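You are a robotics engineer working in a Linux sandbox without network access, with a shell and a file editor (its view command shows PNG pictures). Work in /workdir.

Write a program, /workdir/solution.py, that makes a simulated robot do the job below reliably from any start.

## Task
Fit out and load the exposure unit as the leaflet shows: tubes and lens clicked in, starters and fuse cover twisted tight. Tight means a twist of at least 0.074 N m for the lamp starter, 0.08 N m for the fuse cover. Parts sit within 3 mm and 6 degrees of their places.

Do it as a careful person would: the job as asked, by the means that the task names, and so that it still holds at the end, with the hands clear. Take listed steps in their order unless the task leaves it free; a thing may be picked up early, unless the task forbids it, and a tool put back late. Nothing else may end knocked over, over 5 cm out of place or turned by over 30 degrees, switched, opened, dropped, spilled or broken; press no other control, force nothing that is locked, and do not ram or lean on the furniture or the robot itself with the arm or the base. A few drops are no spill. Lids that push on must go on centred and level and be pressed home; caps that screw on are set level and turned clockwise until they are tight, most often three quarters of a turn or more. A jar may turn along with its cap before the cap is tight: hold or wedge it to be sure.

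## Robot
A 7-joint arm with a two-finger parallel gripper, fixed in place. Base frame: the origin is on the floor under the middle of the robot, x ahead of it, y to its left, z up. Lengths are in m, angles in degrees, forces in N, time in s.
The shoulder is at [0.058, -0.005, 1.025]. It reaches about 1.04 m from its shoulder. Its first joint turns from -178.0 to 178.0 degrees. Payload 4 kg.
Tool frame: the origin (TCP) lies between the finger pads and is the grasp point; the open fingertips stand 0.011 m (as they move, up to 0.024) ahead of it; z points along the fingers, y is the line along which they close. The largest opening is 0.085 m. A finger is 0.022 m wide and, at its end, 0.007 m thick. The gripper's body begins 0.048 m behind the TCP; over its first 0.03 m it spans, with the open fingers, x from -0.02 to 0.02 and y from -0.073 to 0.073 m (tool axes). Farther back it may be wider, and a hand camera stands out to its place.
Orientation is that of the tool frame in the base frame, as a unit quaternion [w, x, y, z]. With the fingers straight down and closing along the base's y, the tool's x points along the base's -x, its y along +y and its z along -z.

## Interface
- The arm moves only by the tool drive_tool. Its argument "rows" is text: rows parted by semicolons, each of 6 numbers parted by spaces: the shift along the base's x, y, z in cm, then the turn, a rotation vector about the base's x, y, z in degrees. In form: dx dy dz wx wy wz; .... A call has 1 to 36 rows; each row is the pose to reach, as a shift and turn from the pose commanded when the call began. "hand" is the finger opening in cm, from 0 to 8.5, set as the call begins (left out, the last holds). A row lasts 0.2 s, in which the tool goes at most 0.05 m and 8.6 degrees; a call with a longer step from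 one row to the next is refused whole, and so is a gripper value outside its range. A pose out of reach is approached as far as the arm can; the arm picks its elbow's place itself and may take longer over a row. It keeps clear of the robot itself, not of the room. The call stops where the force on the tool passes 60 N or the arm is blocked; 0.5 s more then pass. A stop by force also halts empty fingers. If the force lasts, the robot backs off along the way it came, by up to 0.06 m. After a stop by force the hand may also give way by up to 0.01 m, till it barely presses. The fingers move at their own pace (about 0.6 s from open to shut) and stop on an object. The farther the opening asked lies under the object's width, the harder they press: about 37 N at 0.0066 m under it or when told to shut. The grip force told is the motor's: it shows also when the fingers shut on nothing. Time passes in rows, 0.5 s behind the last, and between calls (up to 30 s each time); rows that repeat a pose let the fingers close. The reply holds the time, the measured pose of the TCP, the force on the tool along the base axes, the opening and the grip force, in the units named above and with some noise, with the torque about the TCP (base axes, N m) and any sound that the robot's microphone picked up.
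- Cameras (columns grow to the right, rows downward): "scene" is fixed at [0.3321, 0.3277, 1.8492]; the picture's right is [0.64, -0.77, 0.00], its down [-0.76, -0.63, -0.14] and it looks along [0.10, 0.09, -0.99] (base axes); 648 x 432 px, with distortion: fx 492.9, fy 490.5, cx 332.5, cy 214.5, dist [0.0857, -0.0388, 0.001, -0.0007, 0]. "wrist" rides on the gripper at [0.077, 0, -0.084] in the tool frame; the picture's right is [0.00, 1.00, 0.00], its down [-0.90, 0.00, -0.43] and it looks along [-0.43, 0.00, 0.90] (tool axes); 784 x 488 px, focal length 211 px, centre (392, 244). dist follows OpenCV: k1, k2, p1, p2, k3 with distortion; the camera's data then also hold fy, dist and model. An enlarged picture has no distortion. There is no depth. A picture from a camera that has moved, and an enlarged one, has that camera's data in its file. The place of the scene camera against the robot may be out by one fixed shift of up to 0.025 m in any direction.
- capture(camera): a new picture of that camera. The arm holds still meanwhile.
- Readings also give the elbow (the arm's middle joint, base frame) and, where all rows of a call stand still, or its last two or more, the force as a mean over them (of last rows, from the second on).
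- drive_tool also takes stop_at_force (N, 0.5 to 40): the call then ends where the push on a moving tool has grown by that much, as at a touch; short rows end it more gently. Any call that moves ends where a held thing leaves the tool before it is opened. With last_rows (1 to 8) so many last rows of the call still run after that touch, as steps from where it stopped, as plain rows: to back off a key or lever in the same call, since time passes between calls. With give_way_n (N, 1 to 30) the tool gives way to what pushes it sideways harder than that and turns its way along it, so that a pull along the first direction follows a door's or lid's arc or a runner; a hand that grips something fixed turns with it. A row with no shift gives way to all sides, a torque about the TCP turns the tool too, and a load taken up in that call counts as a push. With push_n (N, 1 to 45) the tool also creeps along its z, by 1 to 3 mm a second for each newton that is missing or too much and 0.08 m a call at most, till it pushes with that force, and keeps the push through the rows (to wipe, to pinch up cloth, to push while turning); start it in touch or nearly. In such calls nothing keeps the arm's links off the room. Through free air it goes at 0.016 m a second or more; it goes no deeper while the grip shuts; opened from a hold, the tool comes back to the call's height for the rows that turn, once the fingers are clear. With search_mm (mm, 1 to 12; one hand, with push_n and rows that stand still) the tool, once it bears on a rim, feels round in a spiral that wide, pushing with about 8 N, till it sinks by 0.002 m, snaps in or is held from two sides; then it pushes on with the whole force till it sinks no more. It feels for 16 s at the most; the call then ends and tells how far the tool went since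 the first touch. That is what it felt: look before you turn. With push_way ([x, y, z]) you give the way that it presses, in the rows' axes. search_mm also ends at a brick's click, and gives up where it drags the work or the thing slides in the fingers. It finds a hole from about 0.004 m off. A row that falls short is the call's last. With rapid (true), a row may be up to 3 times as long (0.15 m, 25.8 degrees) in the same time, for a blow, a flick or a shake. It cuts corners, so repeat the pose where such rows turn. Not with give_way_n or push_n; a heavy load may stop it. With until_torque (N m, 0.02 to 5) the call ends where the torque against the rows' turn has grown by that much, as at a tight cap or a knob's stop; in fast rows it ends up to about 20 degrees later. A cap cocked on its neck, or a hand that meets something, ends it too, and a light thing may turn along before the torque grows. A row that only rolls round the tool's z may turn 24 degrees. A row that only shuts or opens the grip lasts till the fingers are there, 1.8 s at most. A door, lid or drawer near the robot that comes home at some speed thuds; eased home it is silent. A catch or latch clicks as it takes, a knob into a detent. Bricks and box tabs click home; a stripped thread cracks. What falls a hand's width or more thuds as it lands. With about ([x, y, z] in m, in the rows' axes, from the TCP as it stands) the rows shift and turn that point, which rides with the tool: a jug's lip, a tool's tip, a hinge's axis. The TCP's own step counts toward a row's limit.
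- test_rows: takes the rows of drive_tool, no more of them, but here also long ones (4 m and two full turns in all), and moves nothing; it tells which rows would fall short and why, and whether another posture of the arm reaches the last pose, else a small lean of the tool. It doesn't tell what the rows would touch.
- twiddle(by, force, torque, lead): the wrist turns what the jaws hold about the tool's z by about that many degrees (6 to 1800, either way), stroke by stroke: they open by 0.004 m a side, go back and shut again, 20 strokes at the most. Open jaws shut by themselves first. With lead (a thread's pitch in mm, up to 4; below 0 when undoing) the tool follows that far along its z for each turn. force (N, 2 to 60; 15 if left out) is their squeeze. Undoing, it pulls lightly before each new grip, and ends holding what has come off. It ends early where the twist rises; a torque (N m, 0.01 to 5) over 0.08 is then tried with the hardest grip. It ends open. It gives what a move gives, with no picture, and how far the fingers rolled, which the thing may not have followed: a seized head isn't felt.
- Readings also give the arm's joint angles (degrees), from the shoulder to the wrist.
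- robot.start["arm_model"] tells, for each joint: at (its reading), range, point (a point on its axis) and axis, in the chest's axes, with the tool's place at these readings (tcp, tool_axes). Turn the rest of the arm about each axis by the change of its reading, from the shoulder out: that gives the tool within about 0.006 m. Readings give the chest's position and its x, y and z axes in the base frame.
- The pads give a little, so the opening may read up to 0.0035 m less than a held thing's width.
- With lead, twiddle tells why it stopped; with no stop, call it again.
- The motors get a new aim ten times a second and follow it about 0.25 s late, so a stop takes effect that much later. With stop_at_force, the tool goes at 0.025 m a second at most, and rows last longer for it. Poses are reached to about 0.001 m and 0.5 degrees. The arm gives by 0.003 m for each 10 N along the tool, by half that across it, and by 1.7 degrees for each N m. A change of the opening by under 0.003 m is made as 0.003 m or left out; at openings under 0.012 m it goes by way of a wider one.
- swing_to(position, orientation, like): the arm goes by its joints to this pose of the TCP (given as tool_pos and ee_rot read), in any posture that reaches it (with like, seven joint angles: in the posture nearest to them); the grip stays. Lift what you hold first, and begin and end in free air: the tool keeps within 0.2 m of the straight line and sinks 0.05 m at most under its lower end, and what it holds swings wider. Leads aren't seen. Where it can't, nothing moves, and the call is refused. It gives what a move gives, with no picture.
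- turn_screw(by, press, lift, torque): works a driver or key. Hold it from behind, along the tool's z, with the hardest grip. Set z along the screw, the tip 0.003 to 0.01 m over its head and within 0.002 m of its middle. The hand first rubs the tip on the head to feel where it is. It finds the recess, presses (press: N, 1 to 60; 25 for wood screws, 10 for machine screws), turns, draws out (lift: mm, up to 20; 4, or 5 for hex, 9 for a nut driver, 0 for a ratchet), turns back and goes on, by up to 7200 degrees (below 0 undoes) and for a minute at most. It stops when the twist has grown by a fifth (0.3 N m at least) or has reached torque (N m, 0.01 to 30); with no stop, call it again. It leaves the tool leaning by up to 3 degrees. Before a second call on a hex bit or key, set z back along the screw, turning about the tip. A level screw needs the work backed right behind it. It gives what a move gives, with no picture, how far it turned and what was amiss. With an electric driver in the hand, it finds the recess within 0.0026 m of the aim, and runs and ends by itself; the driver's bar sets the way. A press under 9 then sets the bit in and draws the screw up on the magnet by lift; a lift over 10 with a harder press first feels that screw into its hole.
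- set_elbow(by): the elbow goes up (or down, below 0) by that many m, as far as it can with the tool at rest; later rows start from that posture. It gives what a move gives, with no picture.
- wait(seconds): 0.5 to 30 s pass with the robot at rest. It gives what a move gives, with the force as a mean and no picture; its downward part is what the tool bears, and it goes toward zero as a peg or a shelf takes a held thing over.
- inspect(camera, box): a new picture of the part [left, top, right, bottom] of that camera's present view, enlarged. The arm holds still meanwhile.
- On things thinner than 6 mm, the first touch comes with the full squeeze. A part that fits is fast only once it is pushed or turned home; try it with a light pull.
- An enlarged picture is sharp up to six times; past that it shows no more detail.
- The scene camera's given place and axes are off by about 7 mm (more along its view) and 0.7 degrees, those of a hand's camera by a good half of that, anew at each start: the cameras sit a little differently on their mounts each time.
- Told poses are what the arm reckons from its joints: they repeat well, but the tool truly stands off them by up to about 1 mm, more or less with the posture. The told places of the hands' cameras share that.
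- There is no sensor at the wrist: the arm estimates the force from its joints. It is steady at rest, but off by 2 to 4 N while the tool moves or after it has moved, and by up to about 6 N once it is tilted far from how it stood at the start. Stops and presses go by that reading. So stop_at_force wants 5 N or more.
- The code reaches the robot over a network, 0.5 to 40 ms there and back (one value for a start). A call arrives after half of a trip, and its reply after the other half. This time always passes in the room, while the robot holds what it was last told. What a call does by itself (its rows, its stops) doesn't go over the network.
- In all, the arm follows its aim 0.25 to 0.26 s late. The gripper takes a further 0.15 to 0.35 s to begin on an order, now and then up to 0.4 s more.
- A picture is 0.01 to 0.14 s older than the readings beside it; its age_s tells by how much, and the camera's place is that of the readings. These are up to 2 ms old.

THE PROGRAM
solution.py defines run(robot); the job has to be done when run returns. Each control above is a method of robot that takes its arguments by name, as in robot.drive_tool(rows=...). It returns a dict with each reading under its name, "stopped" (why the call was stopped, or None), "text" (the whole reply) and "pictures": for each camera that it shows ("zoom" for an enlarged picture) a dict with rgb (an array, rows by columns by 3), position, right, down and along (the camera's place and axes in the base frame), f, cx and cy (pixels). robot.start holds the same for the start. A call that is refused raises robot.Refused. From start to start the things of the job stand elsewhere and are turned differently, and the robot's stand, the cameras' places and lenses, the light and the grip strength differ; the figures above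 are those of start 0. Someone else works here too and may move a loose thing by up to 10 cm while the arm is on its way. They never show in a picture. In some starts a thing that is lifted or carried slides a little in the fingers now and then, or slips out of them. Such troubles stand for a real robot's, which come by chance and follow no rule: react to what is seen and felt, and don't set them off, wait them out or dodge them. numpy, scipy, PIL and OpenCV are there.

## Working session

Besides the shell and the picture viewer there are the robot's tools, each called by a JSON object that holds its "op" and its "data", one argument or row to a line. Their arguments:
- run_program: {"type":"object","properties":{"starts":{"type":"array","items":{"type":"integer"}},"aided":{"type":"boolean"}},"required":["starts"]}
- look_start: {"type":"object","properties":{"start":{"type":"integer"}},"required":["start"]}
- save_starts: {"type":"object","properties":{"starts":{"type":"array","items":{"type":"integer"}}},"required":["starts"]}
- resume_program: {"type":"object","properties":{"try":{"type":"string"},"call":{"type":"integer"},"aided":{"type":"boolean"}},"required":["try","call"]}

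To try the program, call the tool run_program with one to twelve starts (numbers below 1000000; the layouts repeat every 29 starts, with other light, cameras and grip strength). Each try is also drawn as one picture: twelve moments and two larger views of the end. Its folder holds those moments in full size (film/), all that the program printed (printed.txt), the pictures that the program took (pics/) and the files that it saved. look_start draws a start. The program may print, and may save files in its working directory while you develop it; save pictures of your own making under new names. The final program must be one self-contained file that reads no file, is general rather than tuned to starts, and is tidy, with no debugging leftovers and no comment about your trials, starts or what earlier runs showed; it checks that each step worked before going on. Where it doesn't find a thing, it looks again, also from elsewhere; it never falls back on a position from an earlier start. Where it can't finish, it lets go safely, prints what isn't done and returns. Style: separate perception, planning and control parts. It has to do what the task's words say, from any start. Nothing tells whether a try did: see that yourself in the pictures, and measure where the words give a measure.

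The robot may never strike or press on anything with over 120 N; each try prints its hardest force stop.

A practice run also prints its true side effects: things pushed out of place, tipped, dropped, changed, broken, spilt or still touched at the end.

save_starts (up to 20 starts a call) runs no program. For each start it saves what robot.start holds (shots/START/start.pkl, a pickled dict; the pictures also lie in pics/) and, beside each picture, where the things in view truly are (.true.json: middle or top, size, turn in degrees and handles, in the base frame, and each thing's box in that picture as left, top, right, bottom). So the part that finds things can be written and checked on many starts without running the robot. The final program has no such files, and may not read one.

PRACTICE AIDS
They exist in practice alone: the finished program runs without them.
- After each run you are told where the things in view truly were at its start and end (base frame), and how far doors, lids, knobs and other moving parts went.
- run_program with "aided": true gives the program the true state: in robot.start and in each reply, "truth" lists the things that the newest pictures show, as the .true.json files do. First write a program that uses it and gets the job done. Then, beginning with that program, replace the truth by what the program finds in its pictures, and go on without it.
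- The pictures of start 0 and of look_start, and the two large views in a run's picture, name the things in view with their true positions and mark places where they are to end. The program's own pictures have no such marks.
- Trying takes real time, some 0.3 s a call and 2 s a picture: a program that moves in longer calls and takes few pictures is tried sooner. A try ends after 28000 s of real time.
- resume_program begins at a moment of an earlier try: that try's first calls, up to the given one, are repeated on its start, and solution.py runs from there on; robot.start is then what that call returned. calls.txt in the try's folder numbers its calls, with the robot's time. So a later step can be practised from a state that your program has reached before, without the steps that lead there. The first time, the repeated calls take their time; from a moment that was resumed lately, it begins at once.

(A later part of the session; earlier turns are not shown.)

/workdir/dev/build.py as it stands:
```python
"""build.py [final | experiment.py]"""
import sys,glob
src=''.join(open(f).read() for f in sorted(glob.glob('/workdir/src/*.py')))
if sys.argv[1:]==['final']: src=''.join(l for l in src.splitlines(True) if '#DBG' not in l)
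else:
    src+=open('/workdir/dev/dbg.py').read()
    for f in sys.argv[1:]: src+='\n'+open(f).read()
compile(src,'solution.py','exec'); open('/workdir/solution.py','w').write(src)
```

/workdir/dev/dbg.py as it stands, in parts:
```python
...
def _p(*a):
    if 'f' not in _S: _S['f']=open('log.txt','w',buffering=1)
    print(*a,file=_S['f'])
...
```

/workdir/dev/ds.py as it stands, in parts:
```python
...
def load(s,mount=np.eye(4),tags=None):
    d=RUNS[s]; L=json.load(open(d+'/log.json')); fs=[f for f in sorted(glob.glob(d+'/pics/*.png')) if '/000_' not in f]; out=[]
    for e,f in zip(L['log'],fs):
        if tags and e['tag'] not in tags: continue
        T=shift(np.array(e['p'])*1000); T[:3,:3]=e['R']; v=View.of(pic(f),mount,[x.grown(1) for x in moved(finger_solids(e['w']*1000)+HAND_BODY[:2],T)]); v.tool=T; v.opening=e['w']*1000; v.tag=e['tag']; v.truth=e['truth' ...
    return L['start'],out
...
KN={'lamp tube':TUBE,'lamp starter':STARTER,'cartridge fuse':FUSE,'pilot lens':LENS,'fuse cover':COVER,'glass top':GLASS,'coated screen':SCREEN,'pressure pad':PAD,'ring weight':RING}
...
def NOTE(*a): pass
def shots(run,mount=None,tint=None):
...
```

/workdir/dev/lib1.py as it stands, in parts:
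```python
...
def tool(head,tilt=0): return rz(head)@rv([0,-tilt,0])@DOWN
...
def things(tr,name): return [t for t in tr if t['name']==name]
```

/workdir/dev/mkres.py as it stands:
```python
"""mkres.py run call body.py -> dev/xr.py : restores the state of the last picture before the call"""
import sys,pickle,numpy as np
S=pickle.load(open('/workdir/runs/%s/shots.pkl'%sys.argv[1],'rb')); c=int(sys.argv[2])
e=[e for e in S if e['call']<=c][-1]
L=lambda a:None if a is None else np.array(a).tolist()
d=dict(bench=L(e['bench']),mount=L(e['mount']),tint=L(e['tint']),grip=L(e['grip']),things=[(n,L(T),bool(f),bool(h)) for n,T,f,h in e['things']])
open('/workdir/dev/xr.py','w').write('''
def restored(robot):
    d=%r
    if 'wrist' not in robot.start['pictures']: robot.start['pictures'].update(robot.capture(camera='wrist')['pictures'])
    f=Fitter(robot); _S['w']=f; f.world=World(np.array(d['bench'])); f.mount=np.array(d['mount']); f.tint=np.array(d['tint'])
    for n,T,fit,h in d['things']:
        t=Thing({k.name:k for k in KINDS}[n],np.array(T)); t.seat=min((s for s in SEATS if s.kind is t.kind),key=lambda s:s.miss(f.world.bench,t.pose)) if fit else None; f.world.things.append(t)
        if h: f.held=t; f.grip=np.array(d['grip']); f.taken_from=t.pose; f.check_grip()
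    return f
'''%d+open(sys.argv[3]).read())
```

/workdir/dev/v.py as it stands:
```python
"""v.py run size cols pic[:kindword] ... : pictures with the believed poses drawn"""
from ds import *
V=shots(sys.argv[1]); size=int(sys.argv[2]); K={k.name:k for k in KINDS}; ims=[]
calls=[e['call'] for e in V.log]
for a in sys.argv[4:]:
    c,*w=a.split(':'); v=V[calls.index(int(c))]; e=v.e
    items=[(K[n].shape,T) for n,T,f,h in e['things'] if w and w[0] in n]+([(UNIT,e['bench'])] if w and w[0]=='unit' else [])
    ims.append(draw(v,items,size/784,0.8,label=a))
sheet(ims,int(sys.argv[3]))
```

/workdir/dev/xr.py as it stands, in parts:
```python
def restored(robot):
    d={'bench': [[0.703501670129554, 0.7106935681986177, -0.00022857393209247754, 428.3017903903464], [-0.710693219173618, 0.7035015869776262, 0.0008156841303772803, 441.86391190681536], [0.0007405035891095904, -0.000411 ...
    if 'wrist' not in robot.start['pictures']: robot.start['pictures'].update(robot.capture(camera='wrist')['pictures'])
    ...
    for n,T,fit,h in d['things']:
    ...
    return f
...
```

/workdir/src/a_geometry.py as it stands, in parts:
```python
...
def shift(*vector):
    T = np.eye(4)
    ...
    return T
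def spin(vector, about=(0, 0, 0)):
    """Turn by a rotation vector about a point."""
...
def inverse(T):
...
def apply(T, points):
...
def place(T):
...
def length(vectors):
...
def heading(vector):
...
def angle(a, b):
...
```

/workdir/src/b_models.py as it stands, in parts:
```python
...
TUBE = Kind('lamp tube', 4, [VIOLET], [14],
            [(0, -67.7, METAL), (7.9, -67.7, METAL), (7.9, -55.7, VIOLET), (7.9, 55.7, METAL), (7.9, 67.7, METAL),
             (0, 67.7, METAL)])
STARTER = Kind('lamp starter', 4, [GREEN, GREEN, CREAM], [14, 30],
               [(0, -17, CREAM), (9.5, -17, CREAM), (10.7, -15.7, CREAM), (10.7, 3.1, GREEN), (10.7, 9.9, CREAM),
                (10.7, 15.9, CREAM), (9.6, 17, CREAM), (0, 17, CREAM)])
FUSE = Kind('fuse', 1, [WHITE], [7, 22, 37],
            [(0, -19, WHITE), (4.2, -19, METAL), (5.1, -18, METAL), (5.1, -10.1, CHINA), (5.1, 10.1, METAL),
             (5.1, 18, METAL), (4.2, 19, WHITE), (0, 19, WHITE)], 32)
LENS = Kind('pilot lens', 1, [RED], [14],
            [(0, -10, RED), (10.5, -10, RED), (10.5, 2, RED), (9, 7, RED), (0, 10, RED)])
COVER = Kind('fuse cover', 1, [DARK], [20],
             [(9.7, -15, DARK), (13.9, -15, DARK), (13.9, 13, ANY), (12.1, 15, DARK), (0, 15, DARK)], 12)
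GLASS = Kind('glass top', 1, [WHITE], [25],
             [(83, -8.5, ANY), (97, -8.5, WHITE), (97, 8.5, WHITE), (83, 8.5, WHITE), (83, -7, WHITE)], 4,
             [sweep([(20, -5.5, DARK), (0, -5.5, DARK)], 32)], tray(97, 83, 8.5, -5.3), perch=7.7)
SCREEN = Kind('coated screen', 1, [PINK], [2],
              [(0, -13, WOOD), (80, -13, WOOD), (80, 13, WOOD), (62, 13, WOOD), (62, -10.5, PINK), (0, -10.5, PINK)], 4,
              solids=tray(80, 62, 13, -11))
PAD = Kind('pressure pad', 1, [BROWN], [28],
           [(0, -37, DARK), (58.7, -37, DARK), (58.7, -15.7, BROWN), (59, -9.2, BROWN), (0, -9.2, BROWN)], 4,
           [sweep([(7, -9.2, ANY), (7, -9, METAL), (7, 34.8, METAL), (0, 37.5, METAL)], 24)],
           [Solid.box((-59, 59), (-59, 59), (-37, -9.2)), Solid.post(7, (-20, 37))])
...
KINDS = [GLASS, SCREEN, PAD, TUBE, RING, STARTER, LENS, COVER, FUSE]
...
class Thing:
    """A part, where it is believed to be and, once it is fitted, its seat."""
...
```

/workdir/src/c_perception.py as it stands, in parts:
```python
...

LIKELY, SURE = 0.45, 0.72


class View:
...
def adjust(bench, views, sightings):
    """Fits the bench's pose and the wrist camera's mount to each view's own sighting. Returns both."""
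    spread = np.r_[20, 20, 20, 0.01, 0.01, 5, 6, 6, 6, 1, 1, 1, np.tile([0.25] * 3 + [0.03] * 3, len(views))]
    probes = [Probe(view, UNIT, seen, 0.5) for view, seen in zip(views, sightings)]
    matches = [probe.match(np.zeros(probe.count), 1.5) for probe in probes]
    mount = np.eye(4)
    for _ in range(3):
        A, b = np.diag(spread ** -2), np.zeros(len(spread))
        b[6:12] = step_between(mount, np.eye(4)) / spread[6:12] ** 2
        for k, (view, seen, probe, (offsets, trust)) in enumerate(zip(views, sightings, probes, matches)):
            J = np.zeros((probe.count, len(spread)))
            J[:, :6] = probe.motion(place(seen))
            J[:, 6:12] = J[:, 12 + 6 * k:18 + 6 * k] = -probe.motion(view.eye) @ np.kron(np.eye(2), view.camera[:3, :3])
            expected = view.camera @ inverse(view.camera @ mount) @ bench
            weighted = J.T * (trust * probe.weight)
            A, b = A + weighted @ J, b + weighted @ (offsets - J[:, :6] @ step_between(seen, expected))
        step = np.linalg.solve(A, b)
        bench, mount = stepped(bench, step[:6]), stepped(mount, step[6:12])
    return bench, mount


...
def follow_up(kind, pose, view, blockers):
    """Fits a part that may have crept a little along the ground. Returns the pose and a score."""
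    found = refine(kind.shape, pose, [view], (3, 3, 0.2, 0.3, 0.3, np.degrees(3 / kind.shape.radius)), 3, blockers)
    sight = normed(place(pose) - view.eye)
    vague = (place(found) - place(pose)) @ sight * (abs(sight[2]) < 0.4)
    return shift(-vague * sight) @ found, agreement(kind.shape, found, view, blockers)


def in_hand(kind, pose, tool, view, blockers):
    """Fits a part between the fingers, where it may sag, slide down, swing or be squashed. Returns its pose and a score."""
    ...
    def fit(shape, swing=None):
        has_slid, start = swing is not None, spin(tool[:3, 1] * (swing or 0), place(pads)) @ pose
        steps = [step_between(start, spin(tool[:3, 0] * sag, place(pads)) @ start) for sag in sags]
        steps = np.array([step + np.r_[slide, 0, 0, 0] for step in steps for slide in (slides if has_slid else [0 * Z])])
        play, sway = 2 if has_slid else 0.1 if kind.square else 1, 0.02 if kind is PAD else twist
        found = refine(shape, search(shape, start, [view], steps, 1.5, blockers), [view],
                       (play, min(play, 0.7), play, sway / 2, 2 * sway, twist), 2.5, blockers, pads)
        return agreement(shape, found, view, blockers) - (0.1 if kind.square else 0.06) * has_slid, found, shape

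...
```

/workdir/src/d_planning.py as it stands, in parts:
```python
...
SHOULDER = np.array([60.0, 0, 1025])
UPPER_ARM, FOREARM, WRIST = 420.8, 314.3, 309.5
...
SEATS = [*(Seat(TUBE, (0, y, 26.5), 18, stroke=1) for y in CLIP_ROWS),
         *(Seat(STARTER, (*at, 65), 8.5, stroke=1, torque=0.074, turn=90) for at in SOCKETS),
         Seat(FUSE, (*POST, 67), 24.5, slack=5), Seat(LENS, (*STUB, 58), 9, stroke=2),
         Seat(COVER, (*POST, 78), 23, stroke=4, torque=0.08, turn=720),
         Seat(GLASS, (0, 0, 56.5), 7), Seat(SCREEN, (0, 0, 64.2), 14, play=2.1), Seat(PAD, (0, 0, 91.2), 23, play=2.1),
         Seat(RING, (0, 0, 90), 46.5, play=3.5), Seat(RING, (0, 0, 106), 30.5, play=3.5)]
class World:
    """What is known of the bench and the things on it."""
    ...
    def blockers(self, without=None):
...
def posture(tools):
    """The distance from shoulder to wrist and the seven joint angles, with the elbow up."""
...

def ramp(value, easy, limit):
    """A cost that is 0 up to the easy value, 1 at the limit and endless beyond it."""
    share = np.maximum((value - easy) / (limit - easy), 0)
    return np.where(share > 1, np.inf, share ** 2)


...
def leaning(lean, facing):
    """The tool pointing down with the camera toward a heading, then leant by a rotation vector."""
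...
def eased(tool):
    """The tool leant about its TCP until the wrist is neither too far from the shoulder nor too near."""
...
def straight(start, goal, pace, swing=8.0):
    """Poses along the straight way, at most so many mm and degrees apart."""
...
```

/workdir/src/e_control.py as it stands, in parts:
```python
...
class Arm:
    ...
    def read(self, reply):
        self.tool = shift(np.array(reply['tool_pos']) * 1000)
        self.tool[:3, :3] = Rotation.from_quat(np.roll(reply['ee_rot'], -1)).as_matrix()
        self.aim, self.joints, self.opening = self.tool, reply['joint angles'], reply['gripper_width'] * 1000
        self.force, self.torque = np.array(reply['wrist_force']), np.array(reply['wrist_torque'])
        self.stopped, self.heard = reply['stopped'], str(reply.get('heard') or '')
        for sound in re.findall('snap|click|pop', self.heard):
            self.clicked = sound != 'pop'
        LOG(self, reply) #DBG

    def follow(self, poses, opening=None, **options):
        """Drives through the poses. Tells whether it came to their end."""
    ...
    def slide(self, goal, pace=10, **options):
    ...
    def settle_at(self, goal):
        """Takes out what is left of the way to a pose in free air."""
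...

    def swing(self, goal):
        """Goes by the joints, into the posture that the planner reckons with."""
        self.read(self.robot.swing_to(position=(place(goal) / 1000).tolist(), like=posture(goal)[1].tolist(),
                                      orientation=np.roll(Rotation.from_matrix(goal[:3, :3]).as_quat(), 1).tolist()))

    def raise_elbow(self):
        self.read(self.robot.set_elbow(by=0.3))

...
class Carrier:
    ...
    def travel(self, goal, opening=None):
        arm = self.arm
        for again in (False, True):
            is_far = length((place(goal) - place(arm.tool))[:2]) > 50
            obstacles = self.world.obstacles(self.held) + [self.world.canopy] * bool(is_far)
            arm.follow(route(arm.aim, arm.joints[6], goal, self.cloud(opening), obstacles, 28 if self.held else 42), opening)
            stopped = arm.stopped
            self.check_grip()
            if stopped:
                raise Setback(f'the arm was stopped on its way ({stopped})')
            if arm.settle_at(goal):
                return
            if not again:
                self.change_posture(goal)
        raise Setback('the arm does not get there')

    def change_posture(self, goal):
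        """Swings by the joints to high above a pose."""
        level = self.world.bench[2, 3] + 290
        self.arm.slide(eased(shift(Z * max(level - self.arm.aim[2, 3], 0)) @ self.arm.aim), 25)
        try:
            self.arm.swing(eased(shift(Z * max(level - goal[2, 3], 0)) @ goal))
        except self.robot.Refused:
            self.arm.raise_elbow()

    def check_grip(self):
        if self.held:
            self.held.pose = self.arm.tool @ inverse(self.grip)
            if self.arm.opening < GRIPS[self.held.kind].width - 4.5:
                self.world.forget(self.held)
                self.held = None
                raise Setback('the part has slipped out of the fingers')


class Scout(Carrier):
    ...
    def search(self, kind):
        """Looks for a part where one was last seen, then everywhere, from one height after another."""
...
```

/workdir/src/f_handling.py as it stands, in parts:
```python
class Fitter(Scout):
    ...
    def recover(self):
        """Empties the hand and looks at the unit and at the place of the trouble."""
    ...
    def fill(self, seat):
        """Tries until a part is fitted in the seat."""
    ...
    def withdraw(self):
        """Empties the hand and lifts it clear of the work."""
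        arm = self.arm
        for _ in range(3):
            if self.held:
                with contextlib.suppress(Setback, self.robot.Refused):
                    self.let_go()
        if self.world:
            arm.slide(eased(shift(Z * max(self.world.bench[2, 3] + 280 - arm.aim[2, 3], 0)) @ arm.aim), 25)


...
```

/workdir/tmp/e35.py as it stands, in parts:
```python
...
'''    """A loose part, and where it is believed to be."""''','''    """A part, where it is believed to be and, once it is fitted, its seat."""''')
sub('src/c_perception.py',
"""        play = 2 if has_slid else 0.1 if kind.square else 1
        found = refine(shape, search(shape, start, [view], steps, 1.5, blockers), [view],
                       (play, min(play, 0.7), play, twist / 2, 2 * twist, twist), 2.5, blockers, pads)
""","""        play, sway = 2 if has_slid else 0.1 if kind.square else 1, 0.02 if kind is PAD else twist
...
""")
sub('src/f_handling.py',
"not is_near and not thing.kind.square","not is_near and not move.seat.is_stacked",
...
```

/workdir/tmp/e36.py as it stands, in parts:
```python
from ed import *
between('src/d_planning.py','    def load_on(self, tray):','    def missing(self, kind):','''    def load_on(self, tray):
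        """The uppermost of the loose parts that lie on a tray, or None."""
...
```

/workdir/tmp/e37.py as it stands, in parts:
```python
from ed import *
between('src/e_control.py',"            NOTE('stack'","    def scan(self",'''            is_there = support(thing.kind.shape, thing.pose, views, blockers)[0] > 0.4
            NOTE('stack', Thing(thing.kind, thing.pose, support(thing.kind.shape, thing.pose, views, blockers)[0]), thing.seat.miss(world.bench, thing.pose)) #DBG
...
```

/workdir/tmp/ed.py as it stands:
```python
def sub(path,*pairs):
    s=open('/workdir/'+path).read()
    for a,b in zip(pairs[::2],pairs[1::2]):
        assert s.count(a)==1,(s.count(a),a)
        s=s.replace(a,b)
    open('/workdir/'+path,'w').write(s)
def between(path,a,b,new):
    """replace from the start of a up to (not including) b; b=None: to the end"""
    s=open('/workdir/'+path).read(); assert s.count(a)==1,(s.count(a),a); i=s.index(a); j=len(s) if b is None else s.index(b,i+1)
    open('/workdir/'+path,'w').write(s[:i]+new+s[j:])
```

```bash
cd /workdir; W=220 dev/L 024_start22 150 176; N=1 W=200 dev/L 024_start22 600 640 | grep -v "^#[0-9]*  *<"
```

```text
#150 t253 [0.3 -20.2 45.3] F [1.7 -0.7 0.4] T [0.15, 0.45, -0.07] w15.6 g39 [-25 52 -38 86 37 54 66]
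#151 t254 [0.3 -20.2 45.3] F [1.6 -0.6 0.2] T [0.15, 0.47, -0.05] w24.3 g0 [-25 52 -38 86 37 54 66]
#152 t256 [0. -21.7 89.8] F [2.1 0.6 0.7] T [0.03, 0.45, -0.12] w24.3 g0 [-26 48 -40 84 34 59 69]
#153 pic 50
* confirm <tube [-1.2 -19.9 26.5] ax [1. 0. 0.] s0.89 err [-1.9 0.5 -0.1] true tilt 11 yaw 180> 0.45
* SEAT lamp starter 4
#154 t262 [209.8 -251.8 125.3] F [2.4 0.6 -0.9] T [0.08, 0.22, -0.13] w84.7 g0 [-60 21 -17 120 -5 32 8]
#155 pic 51
#156 t264 [281. -257. 127.7] F [2.5 -1.2 -0.3] T [0.52, 0.26, -0.07] w84.7 g0 [-66 43 -16 83 -4 75 13]
#157 pic 52
#158 t267 [225. -199.2 124.3] F [0.4 -0.2 1.3] T [0.21, 0.12, -0.14] w84.7 g0 [-24 41 -2 87 22 72 -28]
#159 pic 53
* examined <starter [284.4 -182.2 10.5] ax [0.13 -0.99 -0.] s0.89 err [1. 0.6 -1.2] true tilt 90 yaw -171> <starter [282.7 -182.6 11.3] ax [0.15 -0.99 0.] s0.92 err [-0.7 0.3 -0.4] true tilt 90 yaw -171> <starter [282.5 
* move lamp starter cost 6.6 tilt 58->31 goal [181. 75. 65.] seat grip [13.4 0. 21.5] q7 -4->105
#160 t276 [291.2 -241.9 71.8] F [1.1 0. -0.1] T [0.28, 0.13, 0.12] w44.8 g0 [-106 57 -34 120 -70 33 -18]
#161 t276 [291.8 -243. 47.9] F [1.6 0.1 -0.9] T [0.36, -0.03, 0.01] w44.8 g0 [-106 62 -35 119 -71 30 -15]
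#162 pic 54
* stand-off [0.17 -0.46 0.97 -0.01 0.03 -0.12] 0.88
#163 t277 [291. -235.1 45.] F [2. 1.1 -0.4] T [0.12, 0.01, -0.16] w44.8 g0 [-106 62 -35 119 -72 29 -14]
#164 t280 [285.7 -203.6 25.6] F [1.2 1.4 -1.6] T [0.16, -0.04, 0.09] w44.8 g0 [-103 67 -38 118 -80 24 -7]
#165 t282 [285.7 -204.6 25.6] F [1.8 1.3 -0.6] T [0.32, 0.08, 0.14] w20.9 g39 [-103 67 -38 118 -81 24 -6]
#166 t290 [214.3 3.8 133.5] F [0.4 -0.3 0.] T [0.16, 0.05, -0.02] w20.9 g39 [-61 54 -41 76 -2 50 42]
#167 t292 [192.3 67.6 134.9] F [1.4 -0.8 -0.7] T [0.29, 0.21, 0.18] w20.9 g39 [-49 66 -48 48 12 74 82]
#168 pic 55
* in hand [0.36 0.02 0.24 0. -2.53 0.06] 0.82 <starter [180.4 74.3 112.4] ax [-0.03 0.03 1.] s1.00 err [-0.3 0. -0.3] true tilt 0 yaw -20>
* unit [-0.45 0.08 -0.01] 0.74
* seat [-0.49 0.06 0.]
#169 t294 [193.3 67.2 109.] F [0.6 0.2 -0.3] T [0.03, -0.07, 0.03] w20.9 g39 [-51 68 -49 50 12 71 85]
#170 pic 56
* in hand [-1.86 0.27 0.35 -0.32 -5.29 -0.39] 0.98 <starter [182. 74. 85.8] ax [-0.09 0.04 1.] s1.00 err [1.2 0.2 -2.] true tilt 2 yaw -20>
* seat [-0.26 -0.3 0.01]
* SETBACK the lamp starter has slid in the fingers
#171 t297 [193.1 67.1 139.6] F [0.7 0.2 -1.] T [0.3, -0.05, -0.08] w20.9 g39 [-50 66 -49 48 11 74 84]
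#172 t305 [365.2 -91.2 128.2] F [1.5 -0.3 0.4] T [0.15, 0.35, -0.34] w20.9 g39 [-11 54 25 68 21 64 -103]
#173 t306 [365.2 -91.8 68.9] F [0.6 0.1 0.2] T [0.02, 0.22, -0.04] w20.9 g39 [-11 59 24 70 21 58 -108]
#174 t310 [365.6 -91.4 37.8] F [0.9 -0.9 1.9] T [0.31, 0.31, -0.2] w20.9 g39 [-11 62 24 70 21 56 -109] stopped in row 14: FORCE; the commanded pose now lies on the row's line, as far along as the tool got
#175 t311 [365.8 -91.1 37.8] F [0.9 -0.7 0.9] T [0.21, 0.37, -0.19] w20.9 g39 [-11 62 24 70 21 56 -109] stopped in row 3: FORCE; the commanded pose now lies on the row's line, as far along as the tool got
#176 t312 [365.8 -91.1 37.8] F [0.9 -0.7 1.] T [0.2, 0.35, -0.19] w29.6 g0 [-11 62 24 70 21 56 -109]
#605 * examined <pad [476.5 -166.6 37.] ax 0.0/38.4 s0.89 err [-0.6 1. -0.8] true tilt 0 yaw -52> <pad [476.1 -166.6 37.] ax 0.0/38.4 s0.88 err [-1. 1.1 -0.8] true tilt 0 yaw -52> <pad [476.1 -166.6 3
#605 * move pressure pad cost 0.0 tilt 0->0 goal [0. 0. 91.] seat grip [0. 0. 28.5] q7 1->-86
#607 * stand-off [0.36 -1.3 0.46 0.11 0.01 -0.1] 0.81
#611 * SETBACK the part has slipped out of the fingers
#615 * unit checked [0.04 -0.02 -0.04] 0.77 1
#623 * survey 
#631 * survey 
```

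```bash
cd /workdir; sed -n 208,222p runs/024_start15/calls.txt | cut -c1-300; grep -c swing runs/02[014]_*/calls.txt | grep -v ":0"; echo flips; for d in runs/0{18,19,20,21,24}_*; do awk -v d=$d '/^ +#[0-9]+ t/{match($0,/g[0-9]+ \[[-0-9 ]+\]/); s=substr($0,RSTART,RLENGTH); sub(/g[0-9]+ \[/,"",s); sub(/\]/,"",s); n=split(s,q," "); if(q[6]<0){c++; if(!f)f=$1} } END{if(c)print d,c,f}' $d/log.txt; done
python - <<'E'
import glob,re,numpy as np,collections
R=collections.defaultdict(list)
for f in sorted(glob.glob('/workdir/runs/02[014]_*/log.txt')):
    cur=None
    for l in open(f):
        m=re.search(r'move (.*) cost.*tilt (\d+)->(\d+).* seat',l)
        if m: cur=[m[1],int(m[2]),int(m[3])]; continue
        if ' stage ' in l: cur=None
        m=re.search(r'in hand \[(.*?)\] ([\d.]+) .*true tilt (\d+)',l)
        if m and cur and cur[0] in('lamp starter','fuse cover','pilot lens','fuse','ring weight'):
            v=np.array(m[1].split(),float); t=int(m[3]); t=min(t,180-t); cur.append((t,np.hypot(v[3],v[4])))
            if len(cur)==5: R[cur[0],cur[1]>40].append([cur[3][0],cur[4][0],cur[3][1],cur[4][1]]); cur=None
for k,r in sorted(R.items()):
    r=np.array(r); print(k,len(r),'true tilt far/near, correction far/near: rms',np.sqrt((r**2).mean(0)).round(1),'max',r.max(0).round(1))
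E
```

```text
208 375.1 s drive_tool
209 375.1 s inspect
210 377.9 s drive_tool
211 382.1 s drive_tool
212 383.4 s drive_tool
213 384.2 s set_elbow
214 385.3 s drive_tool
215 387.6 s drive_tool
216 389.7 s drive_tool
217 391.6 s drive_tool
218 392.3 s drive_tool
219 393.1 s set_elbow
220 394.2 s drive_tool
221 395.9 s drive_tool
222 397.4 s drive_tool
runs/024_start10/calls.txt:1
flips
runs/024_start15 122 #206
runs/024_start20 2 #169
('fuse', False) 26 true tilt far/near, correction far/near: rms [0.9 0.8 0.5 0.4] max [1.  1.  1.3 0.7]
('fuse cover', False) 25 true tilt far/near, correction far/near: rms [0.4 0.4 0.4 0.7] max [1.  1.  1.1 1.7]
('fuse cover', True) 1 true tilt far/near, correction far/near: rms [2.  2.  1.8 2.5] max [2.  2.  1.8 2.5]
('lamp starter', False) 98 true tilt far/near, correction far/near: rms [0.4 0.5 0.6 0.7] max [1.  2.  1.9 2.1]
('lamp starter', True) 11 true tilt far/near, correction far/near: rms [1.3 1.9 1.4 6.1] max [ 4.   5.   2.5 11.4]
('pilot lens', False) 25 true tilt far/near, correction far/near: rms [0.6 3.  3.  1.4] max [2.  9.  9.4 2.9]
('pilot lens', True) 1 true tilt far/near, correction far/near: rms [1.  0.  0.4 0.5] max [1.  0.  0.4 0.5]
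('ring weight', False) 53 true tilt far/near, correction far/near: rms [0.4 0.3 0.4 0.2] max [1.  1.  1.  1.2]
```

```bash
cd /workdir; cat > tmp/b1.py <<'E'
def experiment(robot):
    f=restored(robot); arm=f.arm
    _p('*',robot.start.get('arm_model'))
    arm.slide(arm.aim@spin(Z*-30)); _p('* rolled -30')
    level=f.world.bench[2,3]+290
    arm.slide(eased(shift(Z*(level-arm.aim[2,3]))@arm.aim),25)
    home=shift(550,100,level)@leaning(0*Z,10)
    for goal in (home,arm.tool):
        try: arm.swing(goal); _p('* swung'); break
        except robot.Refused as e: _p('* REFUSED',e)
    q7=np.radians(arm.joints[6]); _p('*',posture(arm.tool)[1],arm.joints)
    hinge=arm.tool[:3,:3]@[np.sin(q7),np.cos(q7),0]; wrist=apply(arm.tool,-WRIST*Z)
    start=arm.tool
    arm.follow([spin(hinge*a,wrist)@start for a in (3,6,9)]); _p('* hinge +9')
E
python dev/mkres.py 024_start15 212 tmp/b1.py && python dev/build.py dev/xr.py
```

```text
(no output)
```

{"op": "resume_program", "data": {
  "try": "024_start15",
  "call": 212,
  "aided": true
}}

```text
start 15: the program ran to its end; ended at 386 s after 6 calls; force stops 0; side effects: ex starter2 is still touched; picture: runs/025_start15/film.png
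truly, at the start (base frame, m): ring weight middle [-0.003, 0.563, 0.757], turned -106.0 degrees; ring weight middle [0.068, 0.654, 0.759], turned -100.0 degrees; cartridge fuse middle [0.202, 0.413, 0.771], turned -133.0 degrees; glass top middle [0.257, 0.632, 0.768], turned -45.0 degrees; coated screen middle [0.771, 0.255, 0.765], turned -32.0 degrees; pressure pad middle [0.722, 0.045, 0.789], turned -150.0 degrees; lamp tube middle [0.305, 0.369, 0.764], turned -45.0 degrees; lamp tube middle [0.425, 0.249, 0.764], turned -45.0 degrees; lamp tube middle [0.272, 0.336, 0.764], turned -45.0 degrees; lamp tube middle [0.392, 0.215, 0.764], turned -45.0 degrees; lamp starter middle [0.68, 0.143, 0.763], turned -24.0 degrees; lamp starter middle [0.496, 0.156, 0.763], turned 26.0 degrees; lamp starter middle [0.523, 0.121, 0.763], turned -10.0 degrees; lamp starter middle [0.583, 0.17, 0.763], turned 71.0 degrees; fuse cover middle [0.156, 0.429, 0.767], turned -175.0 degrees; pilot lens middle [0.1, 0.501, 0.762], turned -148.0 degrees
truly, at the end (base frame, m): ring weight middle [-0.003, 0.562, 0.757], turned -106.0 degrees; ring weight middle [0.067, 0.654, 0.759], turned -99.0 degrees; cartridge fuse middle [0.202, 0.413, 0.771], turned -133.0 degrees; glass top middle [0.257, 0.632, 0.768], turned -45.0 degrees; coated screen middle [0.771, 0.255, 0.765], turned -32.0 degrees; pressure pad middle [0.722, 0.045, 0.789], turned -150.0 degrees; lamp tube middle [0.414, 0.429, 0.778], turned 135.0 degrees; lamp tube middle [0.442, 0.458, 0.778], turned 135.0 degrees; lamp tube middle [0.47, 0.486, 0.778], turned 135.0 degrees; lamp tube middle [0.386, 0.401, 0.778], turned 135.0 degrees; lamp starter middle [0.681, 0.143, 0.762], turned -24.0 degrees; lamp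 starter middle [0.498, 0.157, 0.762], turned 24.0 degrees; lamp starter middle [0.592, 0.269, 0.923], turned -104.0 degrees; lamp starter middle [0.584, 0.173, 0.763], turned 69.0 degrees; fuse cover middle [0.156, 0.429, 0.767], turned -175.0 degrees; pilot lens middle [0.1, 0.501, 0.762], turned -148.0 degrees
fitted 4 calls 4 pics 0 cpu 1 |
```

```bash
cd /workdir; W=700 dev/L 025_start15; python - <<'E'
import pickle
s=pickle.load(open('shots/15/start.pkl','rb')); print(s['arm_model'])
E
```

```text
#0 t383 [615.2 298.4 945.9] F [-0.5 -1.2 0.5] T [0.11, 0.07, -0.01] w21.6 g38 [-8 84 -118 74 -90 -95 175] out of reach, approached as far as the arm can: row 4 (row 4: joint 7 at its end (1 is at the shoulder); short by 0.025 m and 1.0 degrees)
* {'at': [92.2, 9.06, 0.1, 92.57, -0.01, 78.41, 87.75], 'range': [[-175.0, 175.0], [-126.0, 126.0], [-175.0, 175.0], [2.0, 145.0], [-175.0, 175.0], [-117.0, 117.0], [-175.0, 175.0]], 'point': [[0.06, 0.0, -0.1284], [0.0654, 0.0002, 0.0], [0.0705, 0.0336, 0.2078], [0.0628, 0.0664, 0.4155], [0.0489, 0.2702, 0.3735], [0.045, 0.3739, 0.3521], [0.0448, 0.3737, 0.1846]], 'axis': [[0.0, 0.0, 1.0], [-0.9993, -0.0385, 0.0], [0.0061, -0.1574, -0.9875], [-0.9993, -0.0368, -0.0003], [0.036, -0.9788, 0.2017], [-0.9993, -0.0368, -0.0001], [-0.0001, 0.0009, 1.0]], 'slides': [False, False, False, False, False, False, False], 'tcp': [0.0448, 0.3736, 0.0426], 'tool_axes': [[-1.0, 0.0025, -0.0001], [0.0025, 1.
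#1 t384 [234.3 31. 195.] F [-0.5 -1.3 0.5] T [0.11, 0.07, -0.01] w21.6 g38 [-8 84 -118 74 -90 -95 175] out of reach, approached as far as the arm can: row 1 (row 1: joint 7 at its end (1 is at the shoulder); short by 0.0 m and 8.0 degrees)
* rolled -30
#2 t385 [234.7 31. 213.9] F [0.9 0.1 0.4] T [0.01, 0.25, 0.12] w21.6 g38 [-7 84 -122 72 -89 -98 176] out of reach, approached as far as the arm can: row 1 (row 1: joint 7 at its end (1 is at the shoulder); short by 0.005 m and 0.0 degrees)
* REFUSED it found no way there; nothing moved
* REFUSED it found no way there; nothing moved
* [18.8 37.35 0. 73.59 -23.48 56.87 54.94] [-6.6, 84.1, -122.1, 72.5, -88.8, -98.3, 175.5]
#3 t386 [245.4 -14.3 199.] F [0.4 0.8 2.] T [-0.26, 0.1, 0.13] w21.6 g38 [-8 82 -118 72 -94 -104 176]
* hinge +9
{'at': [92.2, 9.06, 0.1, 92.57, -0.01, 78.41, 87.75], 'range': [[-175.0, 175.0], [-126.0, 126.0], [-175.0, 175.0], [2.0, 145.0], [-175.0, 175.0], [-117.0, 117.0], [-175.0, 175.0]], 'point': [[0.06, 0.0, -0.1284], [0.0654, 0.0002, 0.0], [0.0705, 0.0336, 0.2078], [0.0628, 0.0664, 0.4155], [0.0489, 0.2702, 0.3735], [0.045, 0.3739, 0.3521], [0.0448, 0.3737, 0.1846]], 'axis': [[0.0, 0.0, 1.0], [-0.9993, -0.0385, 0.0], [0.0061, -0.1574, -0.9875], [-0.9993, -0.0368, -0.0003], [0.036, -0.9788, 0.2017], [-0.9993, -0.0368, -0.0001], [-0.0001, 0.0009, 1.0]], 'slides': [False, False, False, False, False, False, False], 'tcp': [0.0448, 0.3736, 0.0426], 'tool_axes': [[-1.0, 0.0025, -0.0001], [0.0025, 1.0, -0.0009], [0.0001, -0.0009, -1.0]]}
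```

```bash
cd /workdir/tmp; cat > e38.py <<'E'
from ed import *
sub('src/d_planning.py',
"""def ramp(value, easy, limit):
""",'''def tool_at(joints):
    """The tool's pose at seven joint angles."""
    tool = shift(SHOULDER) @ spin(Z * joints[0])
    for bend, roll, reach in zip(joints[1::2], joints[2::2], (UPPER_ARM, FOREARM, WRIST)):
        tool = tool @ spin(Y * bend) @ spin(-Z * roll) @ shift(Z * reach)
    return tool @ spin(Z * 180)


def way_to_plain_posture(joints):
    """Joint angles, in short hops, that lead to the elbow up and the tool hanging down; none has the wrist straight."""
    plain = np.r_[heading(place(tool_at(joints)) - SHOULDER), 10, 0, 85, 0, 85, 0]
    hops = np.linspace(joints, plain, int(np.abs(plain - joints).max() / 30) + 2)[1:]
    return hops[np.abs(hops[:, 5]) > 10]


def ramp(value, easy, limit):
''')
between('src/e_control.py','    def swing(self, goal):','    def raise_elbow(self):','''    def swing(self, joints):
        goal = tool_at(joints)
        self.read(self.robot.swing_to(position=(place(goal) / 1000).tolist(), like=joints.tolist(),
                                      orientation=np.roll(Rotation.from_matrix(goal[:3, :3]).as_quat(), 1).tolist()))

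''')
sub('src/e_control.py',
"""            if arm.settle_at(goal):
                return
            if not again:
                self.change_posture(goal)
""","""            is_wrist_flipped = arm.joints[5] < 0
            if (again or not is_wrist_flipped) and arm.settle_at(goal):
                return
            if not again:
                self.reset_posture()
""",
"""        self.aim, self.joints, self.opening = self.tool, reply['joint angles'], reply['gripper_width'] * 1000
""","""        self.aim, self.joints, self.opening = self.tool, np.array(reply['joint angles']), reply['gripper_width'] * 1000
""")
between('src/e_control.py','    def change_posture(self, goal):','    def check_grip(self):','''    def rise(self):
        """Lifts the hand high over the bench."""
        self.arm.slide(eased(shift(Z * max(self.world.bench[2, 3] + 290 - self.arm.aim[2, 3], 0)) @ self.arm.aim), 25)

    def reset_posture(self):
        """Lifts the hand and goes by the joints into the posture that the planner reckons with."""
        arm = self.arm
        arm.slide(shift(25 * Z) @ arm.aim @ spin(Z * (arm.joints[6] - np.clip(arm.joints[6], -145, 145))))
        self.rise()
        for joints in way_to_plain_posture(arm.joints):
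            with contextlib.suppress(self.robot.Refused):
                arm.swing(joints)
        NOTE('posture reset', arm.joints) #DBG

''')
sub('src/f_handling.py',
"""        arm = self.arm
        for _ in range(3):
            if self.held:
""","""        for _ in range(3):
            if self.held:
""",
"""            arm.slide(eased(shift(Z * max(self.world.bench[2, 3] + 280 - arm.aim[2, 3], 0)) @ arm.aim), 25)
""","""            self.rise()
""")
sub('src/c_perception.py',
"""        play, sway = 2 if has_slid else 0.1 if kind.square else 1, 0.02 if kind is PAD else twist
""","""        play = 2 if has_slid else 0.1 if kind.square else 1
        sway = twist if kind in (TUBE, GLASS, SCREEN) else 0.02 if kind is PAD else SWAY[has_slid]
""","LIKELY, SURE = 0.45, 0.72\n","LIKELY, SURE = 0.45, 0.72\nSWAY = [0.15, 0.5]\n")
E
python e38.py; cd ../dev; export OMP_NUM_THREADS=1 OPENBLAS_NUM_THREADS=1; cat > t17.py <<'E'
from ds import *
print(tool_at(np.array([-25.5,34.9,-53.4,79.0,27.8,79.7,152.3])).round(2))
for q in ([-7,80,-122,72,-89,-98,145],[20,45,-45,70,-105,-70,87],[20,40,-5,70,-170,-70,87],[20,20,-25,100,120,-60,-87],[20,45,60,60,90,-50,100]):
    q=np.array(q,float); h=way_to_plain_posture(q); P=np.array([place(tool_at(j)) for j in np.linspace(q,h[-1],30)])
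    print(len(h),'z0 %d min z %d max r %d at z %d'%(P[0,2],P[:,2].min(),length(P[:,:2]).max(),P[length(P[:,:2]).argmax(),2]))
E
python t17.py; cat > t18.py <<'E'
from ds import *
import collections
K={k.name:k for k in KINDS}; res=collections.defaultdict(list)
for run in sorted(glob.glob('/workdir/runs/'+sys.argv[1])):
  V=shots(os.path.basename(run)); grips=None
  for i,e in enumerate(V.log):
    h=[k for k,x in enumerate(e['things']) if x[3]]
    if not h: grips=None; continue
    w=World(e['bench']); w.things=[Thing(K[n],T) for n,T,f,_ in e['things']]; th=w.things[h[0]]
    if th.kind not in (STARTER,LENS,COVER,FUSE): continue
    if grips is None: grips=[e['grip']]*3
    pose=e['tool']@inverse(grips[0])
    if th.kind is STARTER and angle(pose[:3,2],-e['tool'][:3,2])<50: continue
    t=min([t for t in e['truth'] if KN.get(t['name']) is th.kind],key=lambda t:length(np.array(t['centre'])*1000-place(pose)),default=None)
    if t is None: continue
    v=V[i]; row=[]
    for n,sw in enumerate(([3,3],[0.4,1],[0.1,0.3])):
        SWAY[:]=sw; p,s=in_hand(th.kind,e['tool']@inverse(grips[n]),e['tool'],v,w.blockers(th))
        if s>0.5: grips[n]=inverse(p)@e['tool']
        a=angle(p[:3,2],Z); fold=lambda a:min(a,180-a); d=(place(p)-np.array(t['centre'])*1000)
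        row.append([fold(a)-fold(t['tilt']),length(d[:2]),s])
    res[th.kind.name].append(row)
for k,r in res.items():
    r=np.array(r); print(k,len(r),'\n tilt err rms',np.sqrt((r[...,0]**2).mean(0)),'max',np.abs(r[...,0]).max(0),'xy rms',np.sqrt((r[...,1]**2).mean(0)),'max',r[...,1].max(0),'min score',r[...,2].min(0))
E
(python t18.py '024_*' > ../tmp/o1 2>&1 &); python t18.py '021_*' ; sleep 20; cat ../tmp/o1
```

```text
[[  -1.     -0.      0.    551.13]
 [  -0.      1.      0.     40.38]
 [  -0.      0.     -1.   1004.56]
 [   0.      0.      0.      1.  ]]
6 z0 991 min z 991 max r 877 at z 1186
5 z0 1023 min z 1023 max r 870 at z 1211
5 z0 932 min z 932 max r 855 at z 1224
4 z0 1117 min z 1098 max r 738 at z 1225
4 z0 1201 min z 1100 max r 904 at z 1287
lamp starter 68 
 tilt err rms [0.63 0.54 0.56] max [2.64 0.99 1.99] xy rms [0.8  0.8  0.81] max [2.34 2.34 2.34] min score [0.56 0.64 0.63]
fuse 20 
 tilt err rms [0.52 0.67 0.63] max [0.86 0.95 1.02] xy rms [0.78 0.77 0.79] max [1.49 1.48 1.47] min score [0.63 0.64 0.64]
pilot lens 24 
 tilt err rms [1.74 0.68 0.71] max [4.75 1.89 2.09] xy rms [0.93 0.99 0.99] max [1.8  1.84 1.84] min score [0.8  0.82 0.82]
fuse cover 24 
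 tilt err rms [0.42 0.37 0.4 ] max [0.89 0.81 0.89] xy rms [0.73 0.74 0.75] max [1.13 1.18 1.19] min score [0.53 0.52 0.5 ]
lamp starter 74 
 tilt err rms [1.24 0.92 1.44] max [7.74 5.25 8.11] xy rms [0.76 0.76 0.77] max [1.49 1.48 1.51] min score [0.52 0.64 0.65]
fuse 18 
 tilt err rms [0.38 0.58 0.63] max [0.89 0.91 0.99] xy rms [0.81 0.81 0.82] max [1.71 1.72 1.72] min score [0.59 0.59 0.59]
pilot lens 18 
 tilt err rms [1.84 0.41 0.45] max [4.61 0.81 1.04] xy rms [0.95 0.95 0.95] max [2.02 1.96 1.96] min score [0.81 0.78 0.78]
fuse cover 18 
 tilt err rms [0.51 0.43 0.45] max [0.94 0.9  0.89] xy rms [1.06 1.1  1.08] max [1.78 1.79 1.81] min score [0.57 0.58 0.57]
```

```bash
cd /workdir/tmp; cat > e39.py <<'E'
from ed import *
sub('src/c_perception.py',"0.02 if kind is PAD else SWAY[has_slid]","0.02 if kind is PAD else 1 if has_slid else 0.4","SWAY = [0.15, 0.5]\n","")
E
python e39.py; cd ../dev; python v.py 024_start15 520 2 200:starter 202:starter 207:starter 209:starter; grep -h "stand-off" ../runs/02[014]_*/log.txt | sed -E 's/.*stand-off \[//; s/\]//' | awk '{if(($6>3||$6<-3)&&$7>0.45)print}' | head -30
```

```text
-0.05 -0.05  0.21  0.11  0.19  4.02 0.99
 0.22 -0.33  0.25 -0.12  0.14 -7.1  1.00
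 0.28  0.41  0.2  -0.21  0.41  5.77 0.99
-0.09 -0.    0.19 -0.23  0.12  3.98 1.00
-0.49  0.23 -0.12 -0.19  0.12 -6.75 0.98
0.13 0.34 0.21 0.16 0.37 3.76 0.99
 0.11  0.6   0.2   0.04 -0.06 -5.49 1.00
 0.49  0.12  0.14  0.14  0.05 -4.01 0.98
 0.05  0.27 -0.04 -0.1  -0.12  5.89 0.93
 0.25  0.64  0.24 -0.    0.38 -6.04 0.99
 0.27  0.15 -0.04  0.1  -0.08 -3.88 0.97
 0.14 -0.5   0.13  0.11  0.09  8.41 0.98
 0.56 -0.01  0.17 -0.18 -0.16  4.9  0.98
-0.23  0.03  0.07  0.17 -0.13 -3.97 0.95
-0.2   0.29  0.07  0.38  0.21 -3.22 0.89
-0.24  0.24  0.15  0.33  0.26 -5.82 0.93
 0.24 -0.06  0.04 -0.72 -0.2  10.57 0.89
0.37 0.4  0.29 0.27 0.25 3.44 0.99
-0.22 -0.39  0.27 -0.44 -0.19 -4.02 0.97
 0.12  0.48  0.17  0.23  0.22 -4.91 0.95
-0.27 -0.78  0.11  0.12  0.01  8.66 0.98
-0.1  -0.03  0.16  0.11  0.14  5.91 0.99
 0.1   0.32  0.19 -0.06  0.08 -8.93 1.00
 -0.39  -0.39   0.11   0.04  -0.04 -18.07 0.96
-0.07  0.22  0.17  0.05 -0.01  3.18 0.99
 0.3   0.04  0.17 -0.22  0.44 -3.66 0.99
-0.31  0.32  0.23  0.1   0.31 -5.97 0.97
  0.07   0.17   0.15   0.17   0.31 -10.15 0.98
 0.41 -0.05 -0.08 -0.1  -0.08 12.99 0.95
 0.12 -0.33  0.19 -0.34 -0.02  3.14 0.94
```

View /workdir/tmp/m.png

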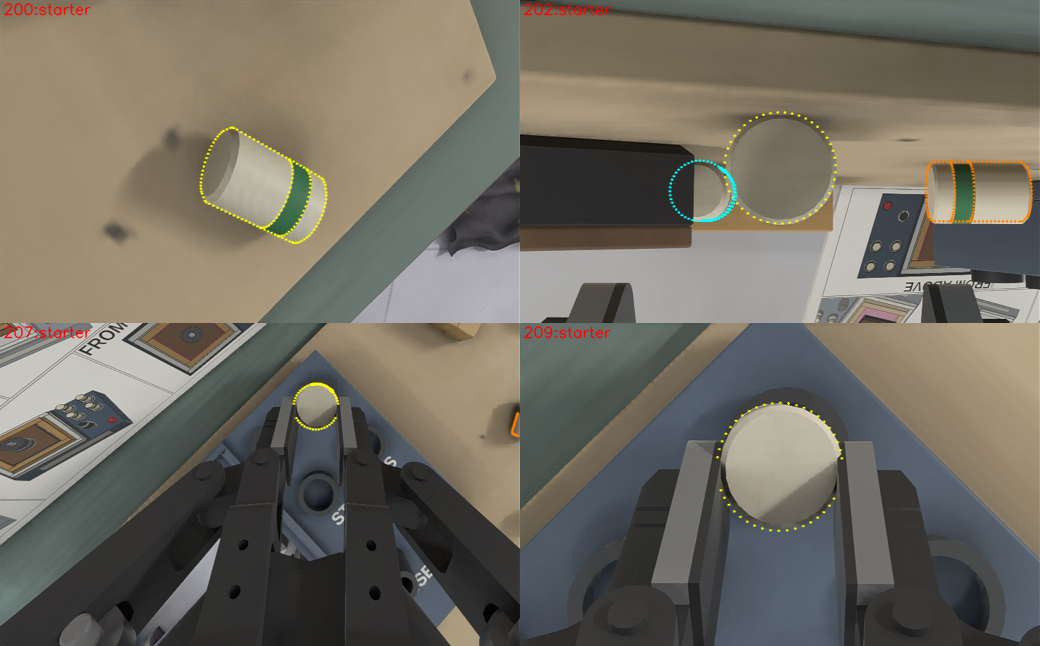

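```bash
cd /workdir/tmp; cat > e40.py <<'E'
from ed import *
sub('src/c_perception.py',"(3, 3, 0.2, 0.3, 0.3, np.degrees(3 / kind.shape.radius))","(3, 3, 0.2, 0.3, 0.3, 1)")
E
python e40.py; cd ..; cat > tmp/b1.py <<'E'
def experiment(robot):
    f=restored(robot)
    f.recover()
    f.fill(SEATS[4])
    f.withdraw()
E
python dev/mkres.py 024_start15 212 tmp/b1.py && python dev/build.py dev/xr.py
```

```text
(no output)
```

{"op": "resume_program", "data": {
  "try": "024_start15",
  "call": 212,
  "aided": true
}}

```text
start 15: the program ran to its end; ended at 476 s after 59 calls; force stops 0; side effects: none; picture: runs/026_start15/film.png
truly, at the start (base frame, m): ring weight middle [-0.003, 0.563, 0.757], turned -106.0 degrees; ring weight middle [0.068, 0.654, 0.759], turned -100.0 degrees; cartridge fuse middle [0.202, 0.413, 0.771], turned -133.0 degrees; glass top middle [0.257, 0.632, 0.768], turned -45.0 degrees; coated screen middle [0.771, 0.255, 0.765], turned -32.0 degrees; pressure pad middle [0.722, 0.045, 0.789], turned -150.0 degrees; lamp tube middle [0.305, 0.369, 0.764], turned -45.0 degrees; lamp tube middle [0.425, 0.249, 0.764], turned -45.0 degrees; lamp tube middle [0.272, 0.336, 0.764], turned -45.0 degrees; lamp tube middle [0.392, 0.215, 0.764], turned -45.0 degrees; lamp starter middle [0.68, 0.143, 0.763], turned -24.0 degrees; lamp starter middle [0.496, 0.156, 0.763], turned 26.0 degrees; lamp starter middle [0.523, 0.121, 0.763], turned -10.0 degrees; lamp starter middle [0.583, 0.17, 0.763], turned 71.0 degrees; fuse cover middle [0.156, 0.429, 0.767], turned -175.0 degrees; pilot lens middle [0.1, 0.501, 0.762], turned -148.0 degrees
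truly, at the end (base frame, m): ring weight middle [-0.003, 0.562, 0.757], turned -106.0 degrees; ring weight middle [0.067, 0.654, 0.758], turned -99.0 degrees; cartridge fuse middle [0.202, 0.413, 0.771], turned -133.0 degrees; glass top middle [0.257, 0.632, 0.768], turned -45.0 degrees; coated screen middle [0.771, 0.255, 0.765], turned -32.0 degrees; pressure pad middle [0.722, 0.045, 0.789], turned -150.0 degrees; lamp tube middle [0.414, 0.429, 0.778], turned 135.0 degrees; lamp tube middle [0.442, 0.458, 0.778], turned 135.0 degrees; lamp tube middle [0.47, 0.486, 0.778], turned 135.0 degrees; lamp tube middle [0.385, 0.401, 0.778], turned 135.0 degrees; lamp starter middle [0.681, 0.143, 0.762], turned -24.0 degrees; lamp starter middle [0.498, 0.157, 0.762], turned 24.0 degrees; lamp starter middle [0.609, 0.368, 0.817], turned -65.0 degrees; lamp starter middle [0.584, 0.173, 0.763], turned 69.0 degrees; fuse cover middle [0.156, 0.429, 0.767], turned -175.0 degrees; pilot lens middle [0.1, 0.501, 0.762], turned -148.0 degrees
fitted 5 calls 57 pics 13 cpu 6 |
```

```bash
cd /workdir; W=190 dev/L 026_start15 0 16; grep -n -i "swing" runs/026_start15/calls.txt
```

```text
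#0 t383 [615.2 298.4 945.9] F [-0.5 -1.2 0.5] T [0.11, 0.07, -0.01] w21.6 g38 [-8 84 -118 74 -90 -95 175] out of reach, approached as far as the arm can: row 4 (row 4: joint 7 at its end (1 
#1 t386 [235.9 29.8 216.] F [0.2 0. 1.] T [-0.08, 0.2, 0.02] w21.6 g38 [-7 84 -121 72 -90 -98 175] out of reach, approached as far as the arm can: row 9 (row 9: joint 7 at its end (1 is at t
#2 t387 [235.9 30.1 221.3] F [-0.2 1.2 1.] T [-0.22, 0.21, -0.07] w21.6 g38 [-7 83 -122 72 -90 -98 175] out of reach, approached as far as the arm can: row 4 (row 4: joint 7 at its end (1 is
#3 t388 [234.4 30.9 224.6] F [0.4 -0.8 0.4] T [0.18, 0.11, 0.02] w21.6 g38 [-6 84 -124 72 -88 -100 175]
#4 t389 [234.9 30.7 220.8] F [0.2 0.3 0.2] T [0.02, 0.08, 0.06] w21.6 g38 [-5 85 -126 72 -86 -102 176] out of reach, approached as far as the arm can: row 3 (row 3: joint 7 at its end (1 is 
#5 t390 [235.7 30. 246.5] F [0.1 0.1 2.2] T [-0.15, 0.18, -0.03] w21.6 g38 [-6 80 -122 69 -91 -100 145]
#6 t391 [234.5 29.6 290.8] F [1. -0.3 0.3] T [0.05, 0.34, -0.01] w21.6 g38 [-5 75 -123 64 -93 -102 147]
#7 t393 [220.2 174. 350.3] F [1.9 -0.5 0.9] T [0.06, 0.38, 0.18] w21.6 g38 [2 67 -104 65 -79 -74 126]
#8 t396 [158.1 250.7 458.6] F [1.4 0.3 0.9] T [0.0, 0.33, 0.12] w21.6 g38 [7 56 -82 68 -68 -45 103]
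#9 t398 [37.6 260.4 522.7] F [1.7 1.2 1.] T [0.04, 0.3, 0.03] w21.6 g38 [12 47 -65 71 -51 -20 79]
#10 t405 [157.2 -201. 351.8] F [0.9 0.3 0.5] T [-0.06, 0.16, 0.04] w21.6 g38 [28 10 -2 85 0 85 0]
* posture reset [27.6 10.1 -2. 84.8 0.4 85.2 -0.5]
#11 t410 [268.4 6.5 66.9] F [-0.6 -0.1 1.9] T [-0.07, 0.08, 0.1] w21.6 g38 [-4 51 -25 89 -22 30 84]
#12 t412 [267.4 6. 41.7] F [0. -0.8 3.] T [-0.12, 0.2, 0.12] w21.3 g37 [-4 54 -25 89 -22 27 85] stopped in row 12: FORCE; the commanded pose now lies on the row's line, as far along as the t
#13 t414 [268.1 7.2 41.5] F [1.6 -0.1 1.6] T [-0.13, 0.41, 0.22] w21.3 g37 [-4 54 -25 89 -22 27 85] stopped in row 3: FORCE; the commanded pose now lies on the row's line, as far along as th
#14 t415 [268.1 7.2 41.5] F [1.6 0. 1.5] T [-0.14, 0.41, 0.21] w29.9 g0 [-4 54 -25 89 -22 27 85]
#15 t416 [280.3 -15.4 79.2] F [1.9 0.1 0.3] T [0.1, 0.53, 0.11] w29.9 g0 [-8 49 -26 91 -21 31 85]
#16 t420 [15.8 -146.7 206.6] F [1.5 -0.6 1.7] T [-0.01, 0.32, 0.11] w85.2 g0 [94 17 37 113 16 42 -26]
220:220 393.4 s swing_to
221:221 395.6 s swing_to
222:222 398.0 s swing_to
223:223 404.7 s swing_to
```

```bash
cd /workdir; cat > tmp/b1.py <<'E'
def experiment(robot):
    f=restored(robot); arm=f.arm; sw=arm.swing
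    def swing(j):
        try: sw(j)
        except robot.Refused as e: _p('* REFUSED',j.round(),e); raise
    arm.swing=swing
    for q in ([-5,60,-110,64,-93,-100,147],[20,35,-45,70,-105,-70,87],[20,25,-5,80,-165,-70,87],[20,20,-25,100,120,-60,-87],[20,45,60,60,90,-50,100],[0,20,0,110,100,-40,160]):
        q=np.array(q,float); f.reset_posture(); _p('* TARGET',q)
        for j in list(way_to_plain_posture(q)[::-1][1:])+[q]:
            with contextlib.suppress(robot.Refused): arm.swing(j)
        _p('* now',arm.joints)
    f.reset_posture()
E
python dev/mkres.py 026_start15 58 tmp/b1.py && python dev/build.py dev/xr.py; tail -2 runs/026_start15/calls.txt
```

```text
268 473.6 s inspect
269 475.7 s drive_tool
```

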